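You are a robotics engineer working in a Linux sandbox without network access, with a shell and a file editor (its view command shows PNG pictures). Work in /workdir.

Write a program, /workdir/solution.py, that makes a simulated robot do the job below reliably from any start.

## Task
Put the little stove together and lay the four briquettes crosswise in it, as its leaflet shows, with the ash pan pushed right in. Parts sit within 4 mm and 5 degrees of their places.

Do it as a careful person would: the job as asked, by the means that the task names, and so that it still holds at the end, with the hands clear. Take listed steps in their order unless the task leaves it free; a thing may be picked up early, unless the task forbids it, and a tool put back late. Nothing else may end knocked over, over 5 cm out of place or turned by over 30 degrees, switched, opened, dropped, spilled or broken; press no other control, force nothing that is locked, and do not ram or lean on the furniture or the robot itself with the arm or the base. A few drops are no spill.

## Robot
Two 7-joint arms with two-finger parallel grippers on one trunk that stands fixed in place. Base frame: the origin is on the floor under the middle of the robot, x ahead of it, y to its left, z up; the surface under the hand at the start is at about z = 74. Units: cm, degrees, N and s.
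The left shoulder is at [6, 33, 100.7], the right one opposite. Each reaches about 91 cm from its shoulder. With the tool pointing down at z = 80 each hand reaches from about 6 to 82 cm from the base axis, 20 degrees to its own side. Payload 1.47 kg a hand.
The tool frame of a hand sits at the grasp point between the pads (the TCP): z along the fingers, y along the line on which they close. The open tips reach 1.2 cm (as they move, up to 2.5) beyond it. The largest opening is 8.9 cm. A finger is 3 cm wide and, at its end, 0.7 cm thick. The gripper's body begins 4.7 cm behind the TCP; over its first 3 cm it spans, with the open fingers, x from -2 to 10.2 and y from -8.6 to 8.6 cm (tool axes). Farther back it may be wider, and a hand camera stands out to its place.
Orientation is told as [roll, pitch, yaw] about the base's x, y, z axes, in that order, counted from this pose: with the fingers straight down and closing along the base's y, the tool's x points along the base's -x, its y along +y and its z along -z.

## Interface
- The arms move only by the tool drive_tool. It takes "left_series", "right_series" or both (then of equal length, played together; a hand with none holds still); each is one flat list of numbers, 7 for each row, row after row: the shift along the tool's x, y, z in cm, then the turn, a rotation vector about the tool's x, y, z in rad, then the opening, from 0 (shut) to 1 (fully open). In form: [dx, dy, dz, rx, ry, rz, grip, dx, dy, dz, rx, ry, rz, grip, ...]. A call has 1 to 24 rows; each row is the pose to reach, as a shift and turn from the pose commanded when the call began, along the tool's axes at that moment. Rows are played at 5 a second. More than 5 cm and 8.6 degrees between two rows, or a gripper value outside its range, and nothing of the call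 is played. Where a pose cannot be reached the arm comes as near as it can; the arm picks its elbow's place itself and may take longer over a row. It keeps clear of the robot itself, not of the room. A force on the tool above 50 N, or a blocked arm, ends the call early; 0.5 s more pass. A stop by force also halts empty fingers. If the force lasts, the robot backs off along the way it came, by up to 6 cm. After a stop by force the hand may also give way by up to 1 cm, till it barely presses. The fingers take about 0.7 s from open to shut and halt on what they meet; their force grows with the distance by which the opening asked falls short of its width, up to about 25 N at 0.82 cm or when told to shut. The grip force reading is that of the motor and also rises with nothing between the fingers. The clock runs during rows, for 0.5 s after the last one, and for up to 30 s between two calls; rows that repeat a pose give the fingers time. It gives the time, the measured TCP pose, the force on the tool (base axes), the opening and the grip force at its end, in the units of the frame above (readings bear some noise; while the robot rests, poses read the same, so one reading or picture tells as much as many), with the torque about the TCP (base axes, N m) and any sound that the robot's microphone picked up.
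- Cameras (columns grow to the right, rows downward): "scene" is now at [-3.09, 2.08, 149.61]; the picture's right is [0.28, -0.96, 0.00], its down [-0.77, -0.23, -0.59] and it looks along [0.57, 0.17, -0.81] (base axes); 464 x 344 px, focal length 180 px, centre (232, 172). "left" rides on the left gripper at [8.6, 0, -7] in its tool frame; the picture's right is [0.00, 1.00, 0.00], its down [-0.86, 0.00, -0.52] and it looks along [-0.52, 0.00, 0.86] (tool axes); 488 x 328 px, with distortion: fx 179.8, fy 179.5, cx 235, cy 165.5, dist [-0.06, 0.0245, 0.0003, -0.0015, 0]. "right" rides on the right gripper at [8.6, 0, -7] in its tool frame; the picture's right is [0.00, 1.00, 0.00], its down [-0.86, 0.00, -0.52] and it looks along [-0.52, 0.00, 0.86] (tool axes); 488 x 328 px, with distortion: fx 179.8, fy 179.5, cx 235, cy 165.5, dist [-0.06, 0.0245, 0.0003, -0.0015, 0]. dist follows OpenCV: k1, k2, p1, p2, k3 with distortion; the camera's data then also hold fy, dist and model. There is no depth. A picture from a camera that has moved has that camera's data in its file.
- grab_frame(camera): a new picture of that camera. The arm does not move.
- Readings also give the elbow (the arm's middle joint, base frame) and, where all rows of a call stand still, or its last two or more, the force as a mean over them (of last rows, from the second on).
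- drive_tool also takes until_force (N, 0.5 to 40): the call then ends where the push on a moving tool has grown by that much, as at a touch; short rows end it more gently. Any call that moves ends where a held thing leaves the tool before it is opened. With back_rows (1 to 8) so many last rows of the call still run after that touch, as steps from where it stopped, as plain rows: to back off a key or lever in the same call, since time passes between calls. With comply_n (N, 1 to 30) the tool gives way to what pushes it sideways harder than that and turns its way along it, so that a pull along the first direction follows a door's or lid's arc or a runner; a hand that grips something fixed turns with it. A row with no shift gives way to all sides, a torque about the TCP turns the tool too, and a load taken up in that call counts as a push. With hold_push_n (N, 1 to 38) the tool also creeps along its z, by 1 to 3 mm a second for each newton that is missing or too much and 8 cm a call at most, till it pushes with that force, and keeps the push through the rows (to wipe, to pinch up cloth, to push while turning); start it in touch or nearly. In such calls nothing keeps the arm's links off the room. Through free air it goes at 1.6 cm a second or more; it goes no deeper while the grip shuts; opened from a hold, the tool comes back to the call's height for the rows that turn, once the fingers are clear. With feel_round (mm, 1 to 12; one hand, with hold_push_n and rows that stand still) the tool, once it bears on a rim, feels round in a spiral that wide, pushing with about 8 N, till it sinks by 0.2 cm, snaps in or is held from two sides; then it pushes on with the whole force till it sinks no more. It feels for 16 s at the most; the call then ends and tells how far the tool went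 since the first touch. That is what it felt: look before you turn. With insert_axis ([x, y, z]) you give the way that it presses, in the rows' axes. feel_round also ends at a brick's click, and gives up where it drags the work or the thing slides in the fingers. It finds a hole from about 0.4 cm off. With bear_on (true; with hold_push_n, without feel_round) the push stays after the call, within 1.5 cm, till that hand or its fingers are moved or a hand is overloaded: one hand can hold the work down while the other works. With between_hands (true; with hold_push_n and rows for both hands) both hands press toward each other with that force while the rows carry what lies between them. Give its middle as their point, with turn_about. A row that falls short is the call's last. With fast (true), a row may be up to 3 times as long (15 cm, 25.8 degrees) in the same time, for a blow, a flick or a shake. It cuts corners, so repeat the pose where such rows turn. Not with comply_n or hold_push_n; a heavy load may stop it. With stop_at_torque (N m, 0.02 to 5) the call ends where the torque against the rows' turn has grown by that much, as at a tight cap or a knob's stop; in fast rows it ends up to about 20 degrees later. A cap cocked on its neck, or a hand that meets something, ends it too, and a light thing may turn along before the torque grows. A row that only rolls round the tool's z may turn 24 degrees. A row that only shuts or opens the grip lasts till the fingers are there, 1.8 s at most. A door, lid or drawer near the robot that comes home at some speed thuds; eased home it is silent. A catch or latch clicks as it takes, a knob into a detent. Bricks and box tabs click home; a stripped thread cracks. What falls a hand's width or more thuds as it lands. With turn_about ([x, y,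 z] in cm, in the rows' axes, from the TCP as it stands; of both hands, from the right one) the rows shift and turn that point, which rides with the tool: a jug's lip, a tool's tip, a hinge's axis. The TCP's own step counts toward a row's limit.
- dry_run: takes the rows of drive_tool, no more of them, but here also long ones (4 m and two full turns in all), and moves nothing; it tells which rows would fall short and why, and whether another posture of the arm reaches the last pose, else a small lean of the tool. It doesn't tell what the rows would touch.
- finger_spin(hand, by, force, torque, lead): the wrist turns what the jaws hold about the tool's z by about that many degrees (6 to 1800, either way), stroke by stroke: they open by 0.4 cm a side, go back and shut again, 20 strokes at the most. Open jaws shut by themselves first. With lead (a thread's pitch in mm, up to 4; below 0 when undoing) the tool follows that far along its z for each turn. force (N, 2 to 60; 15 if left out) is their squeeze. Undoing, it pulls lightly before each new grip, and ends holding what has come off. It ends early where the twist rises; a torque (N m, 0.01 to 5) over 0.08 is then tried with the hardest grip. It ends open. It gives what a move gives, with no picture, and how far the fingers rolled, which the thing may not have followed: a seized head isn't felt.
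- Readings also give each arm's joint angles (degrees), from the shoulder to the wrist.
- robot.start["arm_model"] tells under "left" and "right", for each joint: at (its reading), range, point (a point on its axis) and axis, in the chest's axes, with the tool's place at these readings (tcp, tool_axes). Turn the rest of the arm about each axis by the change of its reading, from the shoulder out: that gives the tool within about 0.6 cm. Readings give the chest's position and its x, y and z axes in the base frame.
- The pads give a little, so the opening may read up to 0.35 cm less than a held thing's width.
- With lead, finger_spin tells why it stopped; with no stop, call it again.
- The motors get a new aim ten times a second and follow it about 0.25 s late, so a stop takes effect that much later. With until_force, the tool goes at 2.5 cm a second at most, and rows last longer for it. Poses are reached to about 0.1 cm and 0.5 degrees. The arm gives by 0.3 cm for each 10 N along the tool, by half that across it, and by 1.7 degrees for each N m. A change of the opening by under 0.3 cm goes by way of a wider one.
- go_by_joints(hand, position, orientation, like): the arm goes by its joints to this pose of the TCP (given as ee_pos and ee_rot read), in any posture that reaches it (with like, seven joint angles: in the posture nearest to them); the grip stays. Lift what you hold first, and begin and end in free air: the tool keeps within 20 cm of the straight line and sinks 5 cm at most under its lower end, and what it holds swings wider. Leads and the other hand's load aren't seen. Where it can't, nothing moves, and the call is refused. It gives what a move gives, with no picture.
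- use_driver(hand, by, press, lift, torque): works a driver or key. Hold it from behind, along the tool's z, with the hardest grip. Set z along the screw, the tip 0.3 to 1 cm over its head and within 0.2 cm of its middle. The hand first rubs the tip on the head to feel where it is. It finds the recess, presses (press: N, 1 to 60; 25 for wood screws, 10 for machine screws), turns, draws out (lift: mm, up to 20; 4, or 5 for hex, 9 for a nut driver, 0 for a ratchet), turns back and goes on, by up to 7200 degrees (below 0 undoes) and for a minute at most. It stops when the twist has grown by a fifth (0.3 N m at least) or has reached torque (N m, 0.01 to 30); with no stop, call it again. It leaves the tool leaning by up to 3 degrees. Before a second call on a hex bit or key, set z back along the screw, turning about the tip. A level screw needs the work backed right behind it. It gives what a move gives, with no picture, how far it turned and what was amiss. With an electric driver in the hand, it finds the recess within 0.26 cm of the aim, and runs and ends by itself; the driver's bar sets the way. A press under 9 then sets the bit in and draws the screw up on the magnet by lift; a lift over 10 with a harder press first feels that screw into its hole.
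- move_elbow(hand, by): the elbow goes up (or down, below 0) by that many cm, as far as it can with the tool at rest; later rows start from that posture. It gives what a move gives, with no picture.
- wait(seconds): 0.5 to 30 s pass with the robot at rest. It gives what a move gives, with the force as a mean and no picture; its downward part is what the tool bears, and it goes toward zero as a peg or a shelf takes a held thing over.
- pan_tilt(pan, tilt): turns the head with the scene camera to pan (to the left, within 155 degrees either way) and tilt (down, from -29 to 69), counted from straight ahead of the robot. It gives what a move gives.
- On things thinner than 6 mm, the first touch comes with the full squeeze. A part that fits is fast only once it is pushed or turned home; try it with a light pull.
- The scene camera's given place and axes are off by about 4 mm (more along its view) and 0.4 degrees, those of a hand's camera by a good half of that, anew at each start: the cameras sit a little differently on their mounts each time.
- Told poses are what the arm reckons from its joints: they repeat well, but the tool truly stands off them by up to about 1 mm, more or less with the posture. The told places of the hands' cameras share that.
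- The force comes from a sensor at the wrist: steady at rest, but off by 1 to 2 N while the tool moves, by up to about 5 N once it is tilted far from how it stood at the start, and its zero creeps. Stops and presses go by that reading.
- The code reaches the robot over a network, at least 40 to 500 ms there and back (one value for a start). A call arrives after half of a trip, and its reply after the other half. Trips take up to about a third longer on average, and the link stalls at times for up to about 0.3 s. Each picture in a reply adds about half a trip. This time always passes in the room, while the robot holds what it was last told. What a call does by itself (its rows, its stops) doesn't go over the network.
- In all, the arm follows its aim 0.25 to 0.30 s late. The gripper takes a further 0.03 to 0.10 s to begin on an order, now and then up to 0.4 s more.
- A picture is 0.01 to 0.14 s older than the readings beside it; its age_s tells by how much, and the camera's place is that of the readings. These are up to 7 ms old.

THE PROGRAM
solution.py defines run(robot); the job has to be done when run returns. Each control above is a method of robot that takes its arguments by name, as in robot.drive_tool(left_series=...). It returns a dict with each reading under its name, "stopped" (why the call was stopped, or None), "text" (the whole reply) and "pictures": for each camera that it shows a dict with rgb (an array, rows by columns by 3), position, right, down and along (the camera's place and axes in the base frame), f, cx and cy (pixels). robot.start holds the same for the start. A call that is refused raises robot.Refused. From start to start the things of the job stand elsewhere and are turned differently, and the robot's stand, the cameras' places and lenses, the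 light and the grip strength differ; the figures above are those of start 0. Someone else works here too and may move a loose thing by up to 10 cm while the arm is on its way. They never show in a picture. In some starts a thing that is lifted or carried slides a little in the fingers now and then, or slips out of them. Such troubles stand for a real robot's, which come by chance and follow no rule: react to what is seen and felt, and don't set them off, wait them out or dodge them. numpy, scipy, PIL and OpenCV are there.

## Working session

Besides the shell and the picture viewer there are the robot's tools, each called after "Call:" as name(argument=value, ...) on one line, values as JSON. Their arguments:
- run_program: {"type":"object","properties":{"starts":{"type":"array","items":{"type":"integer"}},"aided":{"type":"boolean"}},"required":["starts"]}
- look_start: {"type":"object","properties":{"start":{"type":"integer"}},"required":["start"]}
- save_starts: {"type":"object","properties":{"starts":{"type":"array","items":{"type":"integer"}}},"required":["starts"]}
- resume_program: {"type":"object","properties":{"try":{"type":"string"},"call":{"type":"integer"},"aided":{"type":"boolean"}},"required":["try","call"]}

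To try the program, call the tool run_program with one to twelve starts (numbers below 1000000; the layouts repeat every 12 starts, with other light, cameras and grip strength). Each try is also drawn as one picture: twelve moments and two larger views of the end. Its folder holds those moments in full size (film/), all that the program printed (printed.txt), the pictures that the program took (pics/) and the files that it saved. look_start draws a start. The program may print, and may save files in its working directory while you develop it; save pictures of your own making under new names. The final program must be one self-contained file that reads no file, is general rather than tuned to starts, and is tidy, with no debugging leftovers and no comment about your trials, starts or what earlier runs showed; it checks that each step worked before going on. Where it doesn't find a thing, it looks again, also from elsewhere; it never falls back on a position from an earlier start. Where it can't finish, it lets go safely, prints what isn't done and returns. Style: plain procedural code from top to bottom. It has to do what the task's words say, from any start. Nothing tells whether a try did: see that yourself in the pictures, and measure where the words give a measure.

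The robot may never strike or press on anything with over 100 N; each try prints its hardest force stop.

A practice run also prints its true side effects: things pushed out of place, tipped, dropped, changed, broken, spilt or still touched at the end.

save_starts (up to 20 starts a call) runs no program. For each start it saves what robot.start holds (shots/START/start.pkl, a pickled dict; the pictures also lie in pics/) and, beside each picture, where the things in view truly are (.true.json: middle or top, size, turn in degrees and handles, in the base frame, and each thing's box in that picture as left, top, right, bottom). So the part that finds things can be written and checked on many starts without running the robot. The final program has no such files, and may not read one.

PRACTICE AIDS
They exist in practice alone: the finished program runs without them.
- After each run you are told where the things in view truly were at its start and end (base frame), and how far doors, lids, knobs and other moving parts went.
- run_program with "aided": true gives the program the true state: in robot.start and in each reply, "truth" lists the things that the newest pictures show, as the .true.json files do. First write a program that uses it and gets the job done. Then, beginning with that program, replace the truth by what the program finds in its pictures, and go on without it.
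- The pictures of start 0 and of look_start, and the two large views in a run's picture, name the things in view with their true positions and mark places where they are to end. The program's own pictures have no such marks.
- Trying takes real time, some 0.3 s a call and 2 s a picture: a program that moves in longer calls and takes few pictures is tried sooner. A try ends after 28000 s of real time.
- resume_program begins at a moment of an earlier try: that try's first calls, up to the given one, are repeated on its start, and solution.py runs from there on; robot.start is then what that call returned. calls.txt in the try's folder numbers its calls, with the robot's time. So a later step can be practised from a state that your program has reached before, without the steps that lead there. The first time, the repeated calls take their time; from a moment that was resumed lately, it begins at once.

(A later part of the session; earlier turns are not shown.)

```bash
cd /workdir && cat src/f_job.py
```

```text
# ---------------------------------------------------------------- getting about

def go(hand, *poses, **options):
    """A move that nothing should stop."""
    stopped = move(hand, *poses, **options)
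    if stopped:
        raise Trouble(f"the {hand} hand was stopped: {stopped}")


def aloft(hand, T):
    """The pose, raised until hand and load pass over everything."""
    points = skin(hand_boxes(4.0), 9)
    if hand in state["held"]:
        part = state["held"][hand]
        points = np.concatenate([points, placed(inv(part["grip"]), skin(SHAPES[part["kind"]], 20))])
    for _ in range(3):
        T = raised(T, max(TABLE + OVERHEAD - placed(in_reach(hand, T), points)[:, 2].min(), 0))
    return in_reach(hand, T)


def rise(hand):
    now = state["aim"][hand]
    top = aloft(hand, now)
    steps = [in_reach(hand, raised(now, height)) for height in np.arange(3, top[2, 3] - now[2, 3] - 1, 3)]
    if top[2, 3] > now[2, 3] + 0.5:
        go(hand, *steps, top, step=3.2)


def park(hand):
    """Takes a hand out of the other's way, and its arm back to the elbow-up posture."""
    if hand not in state["parked"]:
        spot, yaw = [36, 55 * SIDE[hand], 106], wrap(180 + 36 * SIDE[hand])
        rise(hand)
        if hand in state["used"]:
            go(hand, flat(*spot, yaw) @ DOWN, step=4.6)
        call("go_by_joints", hand=hand, position=spot, orientation=[0, 0, yaw], like=[-36, -20, 0, 120, 0, 80, 0])
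        state["aim"][hand] = flat(*spot, yaw) @ DOWN
        note_tool(hand, read_tool(hand), 0)
        state["parked"].add(hand)


def travel(hand, T, width=None):
    """Brings the tool over the pose, clear of all that stands on the bench."""
    park(HANDS[1 - HANDS.index(hand)])
    state["parked"].discard(hand)
    state["used"].add(hand)
    rise(hand)
    go(hand, aloft(hand, T), step=3.2 if hand in state["held"] else 4.6, width=width)


def look_at(hand, point, distance, roll, pitch=20):
    T = flat(0, 0, 0, bearing(hand, point) + 180 + roll) @ pose(turn=(0, pitch, 0)) @ DOWN
    T[:3, 3] = point - placed(T, CAMERA[:3, 3] + distance * np.array([-0.34, 0, 0.94]))
    travel(hand, T, None if hand in state["held"] else FULL_OPENING)
    return look(hand)


# ---------------------------------------------------------------- looking round

# Spots on the bench to look at, for the left hand, and the wrist's roll: a first round and a second.
ROUNDS = [[(42, 22, -60), (68, 31, 0), (62, 6, 60)], [(40, 4, 30), (50, 42, 50), (70, 16, -50)]]


def free_hand_first():
    return sorted(HANDS, key=lambda hand: hand in state["parked"])


def look_at_frame(hand):
    return [look_at(hand, placed(frame_pose(), (0, 0, 6)), 24, roll, pitch)
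            for roll, pitch in ((-115, 10), (-60, -10), (0, 15), (60, -10), (115, 10))]


def nearer_hand():
    return min(HANDS, key=lambda hand: norm(frame_pose()[:3, 3] - SHOULDER[hand]) + 8 * (hand in state["parked"]))


def calibrate(views):
    """Measures how the cameras sit on their mounts, from close looks at the frame from all sides."""
    for hand in free_hand_first():
        views = views + look_at_frame(hand)
    for _ in range(2):
        set_frame(fit_frame(frame_pose(), views, on_table(0.2, 1), True)[0])


def survey(closely=False):
    """Finds the frame and the loose parts; with closely it also checks what is in the stove."""
    views, close, found = [], [], False
    state["lost"] = former = [p for p in parts if not p["built"]] + state["lost"]
    for spots in ROUNDS:
        for hand in free_hand_first():
            own = [look_at(hand, np.array([x, SIDE[hand] * y + 3, TABLE]), 36, SIDE[hand] * roll)
                   for x, y, roll in spots]
            if hand not in state["wood"]:
                learn_wood(hand, own)
            views += own
        first = not parts
        parts[:] = [p for p in parts if p["built"]]
        map_bench(views)
        found = find_frame(views)
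        if not found:
            continue
        if first:
            calibrate(views)
        elif closely and not close:
            close = look_at_frame(nearer_hand())
            measure_frame(close)
        for part in still_lost([p for p in former if in_stove(p)]):
            find_again(part, close)
        find_on_bench(views)
        for search in (find_again, find_fallen):
            for part in still_lost(former):
                search(part, views + close)
        map_clutter(views)
        if not missing_kinds():
            break
    if not found:
        raise Trouble("the frame is not in sight")
    state["lost"] = list(still_lost(former))
    if close:
        check_stove(close)


def measure_frame(views):
    F, share = fit_frame(frame_pose(), views, np.array([0.3, 0.3, 0.08, 0.15, 0.15, 1.5]))
    if share < 0.45:
        raise Trouble("the frame is not where it was")
    set_frame(F)


def on_dark(part):
    """Whether the part is a briquette in the stove, where little of its outline shows."""
    return part["kind"] == "briquette" and in_stove(part)


def least_share(part):
    return 0.25 if on_dark(part) else 0.42


def measure_loose(part, views):
    """Measures a part that lies loose; the last picture alone has to bear it out."""
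    spread = on_table(0.1, 1) if on_dark(part) else on_table(0.4, 3)
    T, share = fit(part["kind"], part["pose"], views, spread, things(part))
    if min(share, fit(part["kind"], T, views[-1:], on_table(0.03, 0.2), things(part))[1]) < least_share(part):
        raise Trouble(f"the {part['kind']} is not where it was")
    part["pose"] = T


def corners(kind):
    return skin(SHAPES[kind], 30)


def apart(kind, A, B):
    """How far a part's corners are apart in two poses."""
    return norm(placed(A, corners(kind)) - placed(B, corners(kind)), axis=1).max()


def measure_held(hand, view, swung=False):
    """Measures how the part sits in the fingers, in which it may have slid or swung."""
    part, tool = state["held"][hand], tool_pose(hand)
    kind, others, start = part["kind"], things(part), tool @ inv(part["taken"])
    if kind == "briquette":
        dark = [(bounds(p["kind"]), p["pose"]) for p in parts if p is not part and LOOKS[p["kind"]][0] == "dark"]
        view = {**view, "clear": view["clear"] * uncovered(view, dark)}
    T, share = fit(kind, start, [view], np.array([0.25, 0.06, 0.25, 0.5, 0.5, 0.5]), others, about=tool)
    if kind != "briquette" and (swung or share < 0.65 or kind == "pan"):
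        wide = fit(kind, start, [view], np.array([0.6, 0.08, 0.6, 0.7, 4, 0.7]), others, about=tool)
        if wide[1] > share + (0 if swung else 0.05):
            T, share = wide
        if share < 0.45:
            raise Trouble(f"the {kind} sits askew in the fingers")
    if gap(T, start)[1] > 2.5:
        part["taken"] = inv(T) @ tool
    elif apart(kind, T, start) > 0.4:
        part["taken"] = pose((inv(T) @ tool)[:3, 3] - part["taken"][:3, 3]) @ part["taken"]
    part.update(pose=T, grip=inv(T) @ tool)


def off_place(part, step):
    """By how many cm and degrees a part is off a place."""
    middle = pose(bounds(part["kind"])[0].mean(0))
    return min((gap(part["pose"] @ middle, frame_pose() @ PLACES[step][1] @ flat(0, 0, 0, flip) @ middle)
                for flip in flips(part["kind"])), key=lambda off: off[1])


def measure_placed(part, views):
    """Measures a part that has been let go in the stove. Returns whether the pictures bear it out."""
    spread = np.array([0.01, 0.25, 0.03, 0.1, 0.3, 1] if part["kind"] == "briquette" else [0.3, 0.3, 0.2, 1, 1, 2])
    T, share = fit(part["kind"], part["pose"], views, spread, things(part))
    if share > 0.4:
        part["pose"] = T
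    return share > 0.4


def check_stove(views):
    """Counts as loose again what has left its place, and then also the rests that lie over it."""
    built = [(p, LAYERS[p["step"]]) for p in parts[1:] if p["built"]]
    layers = {layer for _, layer in built}
    covered = 5 in layers or any(astray(p) for p in parts)
    for part, layer in built:
        if not part["built"] or layer in (1, 2) and layer + 1 in layers:
            continue
        seen = measure_placed(part, views)
        distance, angle = off_place(part, part["step"])
        if distance > 0.45 or angle > 5 or not (seen or covered and layer < 5):
            for loose in [part] + [p for p, above in built if above == 5 and 0 < layer < 5]:
                loose.update(built=False, step=None)


# ---------------------------------------------------------------- taking and putting

# Heights over its place at which a part is lined up, how closely, and how far it then has to drop freely
LEVELS = {"grate": ((9.9, 0.1, 8.7), (1.2, 0.08, 0.8)), "briquette": ((1.2, 0.12, 0.1),), "pot rest": ((2.1, 0.08, 1.4),),
          "narrow tile": ((9.2, 0.07, 1.8),), "wide tile": ((9.2, 0.07, 1.8),)}
NUDGES = [(0, 0), (0, 0), (0.12, 0), (-0.12, 0), (0, 0.12), (0, -0.12), (0.25, 0), (-0.25, 0)]


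def release(hand, width):
    state["held"].pop(hand, None)
    for play in (0.35, 0.7):
        set_grip(hand, width + play)
    go(hand, backed_off(state["aim"][hand], 4.5), step=1.5)


def way_out(part):
    """The level shift that frees a part to be lifted: out of the frame's mouth, or from under the shelf."""
    body = placed(part["pose"], corners(part["kind"]))
    x, y, z = placed(inv(frame_pose()), body).T
    if part["kind"] == "pan" and abs(x).max() < 9 and y.max() < 7 and z.max() < 5:
        return -frame_pose()[:3, 1] * max(y.max() + 9, 0)
    return np.array([-1, 0, 0]) * max(body[:, 0].max() + 0.8 - SHELF_EDGE, 0) * (body[:, 2].max() < TABLE + 4.2)


def take(part, hand, hold, pick, grip):
    kind = part["kind"]
    travel(hand, backed_off(part["pose"] @ pick, 4.5), hold.wide)
    views = [look(hand)]
    measure_loose(part, views)
    go(hand, backed_off(part["pose"] @ pick, 4.5), step=3, until_force=8)
    measure_loose(part, views + [look(hand)])
    if move(hand, backed_off(part["pose"] @ pick, 3.5), part["pose"] @ pick, step=1, until_force=6):
        if gap(tool_pose(hand), part["pose"] @ pick)[0] > 0.45:
            raise Trouble(f"the fingers met something on their way to the {kind}")
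        go(hand, raised(state["aim"][hand], 0.1))
    set_grip(hand, 0)
    view, tool = look(hand), tool_pose(hand)
    off = inv(part["pose"] @ pick) @ tool
    grip = grip @ pose(off[:3, 3] * (1, 0, 1), turn_of(off) * (0, 1, 0))
    share = fit(kind, tool @ inv(grip), [view], np.array([0.1, 0.1, 0.1, 1, 0.5, 1]), things(part), about=tool)[1]
    if abs(opening(hand) - hold.width) > 0.45 or share < least_share(part):
        release(hand, max(opening(hand), hold.width))
        raise Trouble(f"the fingers missed the {kind}")
    out = way_out(part)
    part.update(hold=hold, grip=grip, taken=grip, home=None if astray(part) else pose(out) @ part["pose"])
    state["held"][hand] = part
    go(hand, *[pose(shift) @ state["aim"][hand] for shift in (0.4 * UP, out + 0.4 * UP, out + 3 * UP)], step=1)


def misfit(part, goal):
    """How far the part's lower corners are from where they would be at the goal, seen from above."""
    foot = corners(part["kind"])
    foot = foot[foot[:, 2] < 1.2]
    return abs(placed(inv(goal) @ part["pose"], foot) - foot)[:, :2].max()


def line_up(hand, seat, closely, swung=False):
    """Brings the held part to a pose in the frame, measuring both in the same picture."""
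    part = state["held"][hand]
    for _ in range(4):
        go(hand, frame_pose() @ seat @ part["grip"], step=1, until_force=6)
        view = look(hand)
        measure_held(hand, view, swung)
        measure_frame([view])
        if misfit(part, frame_pose() @ seat) < closely:
            break


def sink(hand, goal, force):
    """Lowers the held part straight to the goal's height, or until it bears. Returns the height left."""
    part = state["held"][hand]
    move(hand, raised(state["aim"][hand], goal[2, 3] - part["pose"][2, 3]), step=0.3, until_force=force)
    return part["pose"][2, 3] - goal[2, 3]


def has_swung(hand):
    """Whether the held part has caught at one end and swung round in the fingers."""
    part = state["held"][hand]
    view = look(hand)
    T, share = fit(part["kind"], part["pose"], [view], np.array([0.1, 0.08, 0.1, 0.7, 6, 0.7]), things(part),
                   about=tool_pose(hand) @ pose((0, 0, 1.3)))
    return gap(T, part["pose"])[1] > 3


def lower_in(hand, seat):
    part = state["held"][hand]
    kind = part["kind"]
    travel(hand, frame_pose() @ seat @ part["grip"])
    view = look(hand)
    measure_held(hand, view)
    measure_frame([view])
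    for height, closely, drop in LEVELS[kind]:
        for attempt, nudge in enumerate(NUDGES):
            line_up(hand, seat @ pose((*nudge, height)), closely, attempt > 0)
            over = state["aim"][hand]
            if sink(hand, frame_pose() @ raised(seat, height - drop), 3) < 0.25 and not ("tile" in kind and has_swung(hand)):
                break
            go(hand, over, step=1)
        else:
            raise Trouble(f"the {kind} catches on its way down")
    if sink(hand, frame_pose() @ raised(seat, -0.4), 3 if kind == "briquette" else 7) > 1.3:
        raise Trouble(f"the {kind} does not go down into its place")


def slide_in(hand, seat):
    part = state["held"][hand]

    def before(distance, aside, height):
        return frame_pose() @ seat @ pose((-distance, aside, height)) @ part["grip"]

    travel(hand, before(PAN_RUN, 0, 0))
    for height in (3, 0.4):
        measure_held(hand, look(hand))
        go(hand, before(PAN_RUN, 0, height), step=1, until_force=6)
    for attempt, aside in enumerate((0, 0, 0.2, -0.2, 0.4, -0.4)):
        measure_held(hand, look(hand), attempt > 0)
        go(hand, before(PAN_RUN, aside, 0.4), step=1)
        move(hand, before(3, aside, 0.4), step=0.5, until_force=4)
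        if gap(part["pose"], frame_pose() @ seat)[0] < 9:
            break
        go(hand, before(PAN_RUN, aside, 0.4), step=1)
    else:
        raise Trouble("the pan catches at the frame's mouth")
    line_up(hand, seat @ pose((-3, 0, 0.3)), 0.2)
    for force in (3, 5):
        move(hand, before(-0.3, 0, 0.1), step=0.2, until_force=force)
        if (inv(frame_pose() @ seat) @ part["pose"])[0, 3] > -0.15:
            break


def push_pan(pan):
    """Pushes the pan right in, with shut fingers against the end of its handle. Returns whether a hand got at it."""
    home, options = frame_pose() @ PLACES[0][1], []
    start = pose((min((inv(home) @ pan["pose"])[0, 3], 0) - 1.5, 0, 0))
    for hand, yaw, lean in itertools.product(HANDS, (90, 270), range(-10, 30, 5)):
        press = pose((-6.1, 0, 1.5), (0, -lean, 0)) @ flat(0, 0, 0, yaw) @ DOWN @ pose((0, 0, -tip_reach(0)))
        tools = [raised(home @ start @ press, 8), home @ start @ press, home @ press]
        cost = max(strain(hand, T) + crowding(T, 0, things(pan)) for T in tools)
        options.append((cost + abs(lean) / 5 + 3 * (hand in state["parked"]), hand, press))
    cost, hand, press = min(options, key=lambda option: option[0])
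    if cost >= TOUCH:
        return False
    travel(hand, home @ start @ press, 0)
    measure_frame([look(hand)])
    home = frame_pose() @ PLACES[0][1]
    go(hand, raised(home @ start @ press, 3), home @ start @ press, step=1.5, until_force=6)
    move(hand, home @ pose((1, 0, 0)) @ press, step=0.2, until_force=3.5)
    reached = (inv(home) @ tool_pose(hand) @ inv(press))[0, 3]
    go(hand, home @ start @ press, raised(home @ start @ press, 5), step=1.5)
    if reached > 0.6:
        raise Trouble("the fingers missed the pan's handle")
    pan["pose"] = home @ pose((min(reached, 0), 0, 0))
    return True


def put_down(hand, spot):
    part = state["held"][hand]
    spot = spot @ flat(0, 0, 0, best_goal(hand, part, part["hold"], part["grip"], spot, False)[1])
    travel(hand, spot @ part["grip"])
    go(hand, raised(spot, 3) @ part["grip"], step=2, until_force=8)
    sink(hand, raised(spot, -0.5), 3)
    release(hand, part["hold"].width)


def let_go():
    """Puts what a hand still holds back where it came from, or on a free spot."""
    for hand, part in list(state["held"].items()):
        go(hand, pose(way_out(part)) @ state["aim"][hand], step=1)
        spots = free_spots(part) if part["home"] is None else [part["home"]]
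        spot = next((T for T in spots if best_goal(hand, part, part["hold"], part["grip"], T, False)[0] < TOUCH), part["home"])
        if spot is None:
            raise Trouble(f"there is no room to put the {part['kind']} down")
        put_down(hand, spot)


def set_aside(part, spots):
    """Moves a part to the first of the spots to which a hand can bring it."""
    for spot in spots[::1 + len(spots) // 12]:
        cost, *grasp = best_grasp(part, spot, False)
        if cost < FAR:
            take(part, *grasp)
            return put_down(grasp[0], spot)
    raise Trouble(f"no hand can move the {part['kind']}")


def in_stove(part):
    x, y, _ = placed(inv(frame_pose()) @ part["pose"], skin(SHAPES[part["kind"]], 2)).T
    return bool(((abs(x) < 8) & (abs(y) < 7.2)).any())


def astray(part):
    """Whether a loose part lies in the stove, or on something else than the bench or the rack."""
    return not part["built"] and (in_stove(part) or part["pose"][2, 3] > TABLE + 1.3 or part["pose"][2, 2] < 0.995)


def leave_in(hand, part, seat):
    """Lets a part go in its place and measures it there. Returns whether the picture bears it out."""
    release(hand, part["hold"].width)
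    part["pose"] = frame_pose() @ seat
    view = look(hand)
    measure_frame([view])
    return measure_placed(part, [view])


def centre_briquette(hand, part, goal):
    """Shuts the fingers squarely round a briquette that has rolled aside, which shoves it to its goal."""
    axis, grip = pose((0, 0, 1.75)), part["grip"]
    square = axis @ pose(turn=(-np.degrees(np.arctan(grip[2, 1] / grip[1, 1])), 0, 0)) @ inv(axis) @ grip
    square[1, 3] = 0
    if strain(hand, raised(goal @ square, 4.5)) < FAR:
        grip = square
    halfway = goal @ pose((0, (inv(goal) @ part["pose"])[1, 3] / 2, 0)) @ grip
    go(hand, backed_off(halfway, 4.5), step=1, width=part["hold"].wide)
    go(hand, halfway, goal @ grip, step=1, until_force=6)
    set_grip(hand, 0)


def build_in(step):
    """Fetches a part for this step, puts it in its place, and looks whether it sits right."""
    kind, seat = PLACES[step]
    loose = [p for p in parts if p["kind"] == kind and not p["built"]]
    if not loose:
        raise Trouble(f"no {kind} is in sight")
    options = [(best_grasp(part, frame_pose() @ seat, True), part) for part in list(filter(astray, loose)) or loose]
    (cost, *grasp), part = min(options, key=lambda option: option[0][0])
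    if cost >= FAR:
        return set_aside(part, [T for T in free_spots(part) if abs(T[1, 3]) < 12 and T[0, 3] < 60])
    hand = grasp[0]
    take(part, *grasp)
    seat = seat @ flat(0, 0, 0, best_goal(hand, part, part["hold"], part["grip"], frame_pose() @ seat, True)[1])
    (slide_in if kind == "pan" else lower_in)(hand, seat)
    seen = leave_in(hand, part, seat)
    if kind == "briquette" and 0.2 < off_place(part, step)[0] < 0.8:
        centre_briquette(hand, part, frame_pose() @ seat)
        seen = leave_in(hand, part, seat)
    if not (seen and count_in(part, step)):
        raise Trouble(f"the {kind} does not sit right")


def count_in(part, step):
    """Counts the part as built in if it lies in this place."""
    distance, angle = off_place(part, step)
    if part["kind"] == PLACES[step][0] and distance < (0.3 if part["kind"] == "briquette" else 0.36) and angle < 3.5:
        part.update(built=True, step=step)
    return part["built"]


# ---------------------------------------------------------------- moving the frame

POST_WIDTH = 2.6


def pull_frame(post, pull):
    """Takes the frame by a post and draws it over the bench."""
    position, heading = level(frame_pose())
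    path = [lifted(*drawn(position, heading, post, pull * s)) for s in np.linspace(0.001, 1, 9)]
    corner, options = np.sign([post.real, post.imag, 1]), []
    for hand, yaw, lean in itertools.product(HANDS, (0, 90, 180, 270), (0, -8, 8)):
        site = corner * ((7.3, 5.7, 9.0) if yaw % 180 else (6.5, 6.5, 9.0))
        grip = pose(site, (0, 0, yaw)) @ pose(turn=(0, lean, 0)) @ DOWN @ pose((0, 0, -tip_reach(POST_WIDTH)))
        askew = abs(np.sin(np.angle(heading * 1j / pull) + np.radians(yaw)))
        cost = max(strain(hand, raised(F @ grip, 4)) for F in path) + 3 * askew + abs(lean) / 2
        options.append((cost + crowding(path[0] @ grip, 5.0, things()), hand, grip))
    cost, hand, grip = min(options, key=lambda option: option[0])
    if cost >= TOUCH:
        raise Trouble("no hand can take hold of the frame")
    travel(hand, frame_pose() @ grip, 5.0)
    measure_frame([look(hand)])
    go(hand, raised(frame_pose() @ grip, 5), frame_pose() @ grip, step=1, until_force=6)
    set_grip(hand, 0)
    if abs(opening(hand) - POST_WIDTH) > 0.5:
        release(hand, 4.3)
        raise Trouble("the fingers missed the frame")
    position, heading = level(frame_pose())
    path = [lifted(*drawn(position, heading, post, pull * s)) @ grip for s in np.linspace(0, 1, int(abs(pull)) + 2)[1:]]
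    move(hand, *path, step=1.3)
    set_frame(lifted(*level(tool_pose(hand) @ inv(grip))))
    state["shaken"] = True
    release(hand, 4.3)


def make_room(step):
    """Sees to it that the hands reach the places to come, and that the pan has a free run."""
    needed = PLACES[step:] if step else PLACES[:1]
    for _ in range(6):
        position, heading = level(frame_pose())
        if beyond_reach(position, heading, needed) < 1 and (step or not in_pans_way(obstacle_map()[0], position, heading)):
            return
        pulls, blockers = plan_frame(needed, PLACES[step:])
        if blockers:
            set_aside(blockers[0], free_spots(blockers[0], pulls))
        elif pulls:
            pull_frame(*pulls[0])
        else:
            return
        survey()


# ---------------------------------------------------------------- the job

def work_on(step):
    """Does the next thing toward a step. Parts that have gone astray are dealt with first, from the top down."""
    kind = PLACES[step][0]
    strays = sorted(filter(astray, parts), key=lambda p: (p["kind"] != "pan") * placed(p["pose"], core(p["kind"]))[:, 2].mean())
    if strays and any(count_in(strays[0], other) for other in open_steps() if LAYERS[other] == LAYERS[step]):
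        return
    if strays and (strays[-1]["kind"] != kind or len(strays) > 1):
        set_aside(strays[-1], free_spots(strays[-1]))
        return survey(closely=True)
    if strays and kind == "pan" and off_place(strays[0], 0)[0] < 8 and push_pan(strays[0]) and count_in(strays[0], 0):
        return
    if not strays and step < 2 and len(open_steps()) == len(PLACES) - step:
        make_room(step)
        if step == 1 and state.pop("shaken", False):
            push_pan(next(p for p in parts if p["step"] == 0))
    build_in(step)


def run(robot):
    state.update(robot=robot, reading=robot.start, grip={hand: 1.0 for hand in HANDS}, held={}, parked=set(), used=set(),
                 mount={hand: np.eye(4) for hand in HANDS}, wood={}, rack=[], lost=[])
    state["tool"] = {hand: read_tool(hand) for hand in HANDS}
    state["aim"] = dict(state["tool"])
    parts.clear()
    for attempt in range(14):
        try:
            let_go()
            for hand in HANDS:
                park(hand)
            survey(closely=attempt > 0)
            for _ in range(3 * len(PLACES)):
                if open_steps():
                    work_on(open_steps()[0])
            check_stove(look_at_frame(nearer_hand()))
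            if not open_steps():
                break
        except Trouble as trouble:
            print(f"Looking again, as {trouble}.")
    try:
        let_go()
        for hand in HANDS:
            park(hand)
    except Trouble as trouble:
        print(f"The hands are not clear: {trouble}.")
    left = [PLACES[step][0] for step in open_steps()]
    print("Not in place: " + ", ".join(left) if left else "The stove is together.")
```

```bash
cd /workdir && cat hooks.py drops.py ed.py ev.sh chk.py
```

```text
# ---- dev hooks
import pickle, time, sys, traceback
np.set_printoptions(precision=2, suppress=True, linewidth=220)
_LOG = open('log.txt', 'w'); _raw = []; _fits = []; _n = [0]; _truth = [None]; _snaps = []
def _p(*a):
    print('%6.1f' % state['reading']['time_s'], *a, file=_LOG, flush=True)
def _from_truth(t):
    n=t['name'];x,y,z=t['centre'];a=t['yaw'];z0=t['foot_top_z'][0]
    if n=='stove frame': return 'frame',flat(x,y,z0,a)@pose((0,1.75,0)),t['tilt']
    if n=='ash pan': return 'pan',flat(x,y,z0,a+90)@pose((-4.1,0,0)),t['tilt']
    if n=='pot rest': return 'pot rest',flat(x,y,z0,a+90)@pose((0,-2.03,0)),t['tilt']
    k={'grate':'grate','test briquette':'briquette','narrow clay tile':'narrow tile','wide clay tile':'wide tile'}.get(n)
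    if k: return k,flat(x,y,z0,a),t['tilt']
def _err(kind, T):
    tr = _truth[0]
    if not tr: return ''
    tr = tr['things'] if isinstance(tr, dict) else tr
    c = [r for r in map(_from_truth, tr) if r and r[0] == kind]
    if not c: return 'no truth'
    _, B, tilt = min(c, key=lambda r: norm(r[1][:3,3]-T[:3,3]))
    D = inv(B) @ T; a = yaw_of(D)
    if kind not in ('frame','pan','pot rest'): a = (a+90) % 180 - 90
    return 'ERR %s %.1f tilt %.1f/%s' % (D[:3,3], a, np.degrees(np.arccos(min(T[2,2],1))), tilt)
_call0 = call
def call(control, **a):
    _n[0] += 1
    r = _call0(control, **a)
    hand = a.get('hand') or ('left' if 'left_series' in a else 'right')
    o = {k: v for k, v in a.items() if 'series' not in k and k not in ('hand','like','orientation')}
    rows = len(a.get(hand+'_series', [])) // 7
    _p('#%d' % _n[0], control[:5], hand[0], rows, o or '', np.array(r[hand+'_ee_pos']), np.round(r[hand+'_ee_rot'],1), 'F', np.round(r[hand+'_wrist_force'],1), 'T', np.round(r[hand+'_torque'],2), 'op', r[hand+'_opening'],
       'J', np.round(r[hand+'_joint angles']).astype(int)[[2,3,6]], r['stopped'] or '', [l for l in r['text'].split('\n') if 'sound' in l.lower() or 'short' in l.lower()] or '')
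    return r
def snapshot(hand):
    _n[0] += 1
    r = state['robot'].grab_frame(camera=hand)
    _truth[0] = r.get('truth')
    _raw.append((hand, r['pictures'][hand], opening(hand), _truth[0]))
    _p('#%d' % _n[0], 'look', hand, 'view', len(_raw) - 1)
    return r['pictures'][hand]
_look0 = look
def look(hand):
    v = _look0(hand); v['id'] = len(_raw) - 1
    return v
_fit0 = fit
def fit(kind, T, views, spread, others=(), about=None, riders=(), calibrate=False):
    mount = dict(state['mount']); t = time.process_time()
    R, share = _fit0(kind, T, views, spread, others, about, riders, calibrate)
    who = sys._getframe(1).f_code.co_name
    if who == 'try_pose': who = sys._getframe(2).f_code.co_name.replace('<genexpr>', 'find_fallen')
    if who == 'fit_frame': who = sys._getframe(2).f_code.co_name
    if who not in ('find_frame', 'find_on_bench'):
        _fits.append(dict(kind=kind, T=T, ids=[v['id'] for v in views], spread=spread, others=list(others), about=about, riders=riders, R=R, share=share, mount=mount, who=who))
        D = inv(T) @ R
        _p('   fit%d' % (len(_fits)-1), who, kind, 'share %.2f' % share, 'moved', D[:3,3], turn_of(D), _err(kind, R), '%.1fs' % (time.process_time()-t))
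        if calibrate: _p('   mounts', [np.r_[M[:3,3], turn_of(M)] for M in state['mount'].values()])
    return R, share
def _wrap(name):
    f = globals()[name]
    def g(*a, **k):
        _p('>>', name, *[x if isinstance(x, (str, int, complex)) else x.get('kind') if isinstance(x, dict) else '' for x in a])
        r = f(*a, **k)
        if name == 'survey':
            _p('   found', r, [(p['kind'][:2], *np.round(p['pose'][:2,3],1).tolist(), round(yaw_of(p['pose']))) for p in parts])
        if name in ('survey', 'build_in'):
            _snaps.append((name, _n[0], {k: (dict(v) if isinstance(v, dict) else v) for k, v in state.items() if k not in ('robot', 'reading', 'held', 'lost')}, [{k: v for k, v in p.items() if k != 'hold'} for p in parts]))
        return r
    globals()[name] = g
for _name in ('survey', 'build_in', 'take', 'line_up', 'release', 'pull_frame', 'set_aside', 'calibrate', 'slide_in', 'lower_in', 'let_go', 'check_stove', 'put_down', 'push_pan', 'find_fallen', 'centre_briquette'):
    if _name in globals(): _wrap(_name)
_misfit0 = misfit
def misfit(part, goal):
    r = _misfit0(part, goal); D = inv(goal) @ part['pose']; _p('   misfit %.2f' % r, D[:3,3], turn_of(D)); return r
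_off0 = off_place
def off_place(part, step):
    r = _off0(part, step); _p('   off_place', step, part['kind'], '%.2f %.1f' % r); return r
_grasp0 = best_grasp
def best_grasp(part, goal, built):
    t = time.process_time(); r = _grasp0(part, goal, built)
    _p('   grasp', part['kind'], part['pose'][:2,3], '%.1f' % r[0], *([r[1], 'lean %.0f' % np.degrees(np.arcsin(r[3][2,0])), 'x %.1f' % r[3][0,3], 'across %.0f' % np.degrees(np.arcsin(r[3][2,1])), 'w %.1f' % r[2].width] if len(r) > 1 else []), '%.1fs' % (time.process_time()-t)); return r
_print0 = print
def print(*a, **k):
    _print0(*a, **k)
    if 'file' not in k: _p('PRINT', *a)
_run0 = run
def run(robot):
    t = time.process_time()
    try:
        _run0(robot)
    except Exception:
        _p(traceback.format_exc()); print(traceback.format_exc().strip().split('\n')[-1])
    _p('cpu', time.process_time() - t)
    _p('calls', _n[0])
    pickle.dump((_raw, _fits, _snaps, state['wood']), open('data.pkl', 'wb'))
_print0 = lambda *a, **k: None if 'file' not in k and 'ooking' in a[0] else __import__('builtins').print(*a, **k)


# ---- dev: deliberate drops
_DROPS = {'grate': 2, 'pot rest': 3}
_travel0 = travel
def travel(hand, T, width=None):
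    part = state['held'].get(hand)
    if part and sys._getframe(1).f_code.co_name in ('lower_in', 'slide_in') and _DROPS.get(part['kind'], 0) > 0:
        _DROPS[part['kind']] -= 1
        rng = np.random.default_rng(int(abs(part['pose'][0, 3]) * 1000))
        rise(hand)
        rows = rows_between(hand, state['aim'][hand], aloft(hand, T), SIDE[hand] * state['reading'][hand + '_joint angles'][6], 1.0)[0]
        k = max(len(rows) - 1 - int(rng.choice([0, rng.uniform(0, 8), rng.uniform(4, 16)])), 0)
        go(hand, rows[k], step=3.2)
        _p('DROP', part['kind'], k, len(rows), part['pose'][:3, 3], placed(inv(frame_pose()), part['pose'][:3, 3]))
        state['held'].pop(hand); set_grip(hand, part['hold'].wide)
        raise Trouble('dropped')
    _travel0(hand, T, width)
def edit(path, pairs):
    s=open(path).read()
    for a,b in pairs:
        assert a in s,(path,a)
        s=s.replace(a,b)
    open(path,'w').write(s)
def between(path,a,b,new):
    s=open(path).read();i=s.index(a);j=s.index(b,i) if b else len(s)
    open(path,'w').write(s[:i]+new+s[j:])
#!/bin/bash
# ev.sh NNN : events of a batch
for d in /workdir/runs/$1_start*; do echo "$(basename $d): pulls $(grep -c '>> pull_frame' $d/log.txt) $(grep -h 'PRINT Look\|PRINT Not\|PRINT The hands\|>> centre\|>> set_aside\|>> find_fallen' $d/log.txt | sed -e 's/PRINT Looking again, as the//' -e 's/  */ /g' | tr '\n' ';')"; done
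# final truth vs places (aided runs): worst errors for each run
from ov import *
np.set_printoptions(precision=2,suppress=True,linewidth=200)
def judge(L):
    T=[(from_truth(t),t) for t in L if from_truth(t)]
    F=[r[1] for r,t in T if r[0]=='frame'][0];out=[]
    for k,S in PLACES:
        c=[(r[1],t) for r,t in T if r[0]==k]
        if not c: out.append((k,None));continue
        P,t=min(c,key=lambda c:norm((inv(F@S)@c[0])[:3,3]))
        e=sym_err(k,P,F@S);out.append((k,e,t['tilt']))
    return out
if __name__=='__main__':
  for r in sys.argv[1:]:
    raw,fits,snaps=load_run(r);seen={}
    L=raw[-1][3]
    if not L: print(r,'no truth');continue
    print(r,' '.join('%s:%s'%(o[0][:2],'-' if o[1] is None else '%.2f/%.0f/%.0f'%(norm(o[1][:3]),abs(o[1][3]),o[2])) for o in judge(L)))
```

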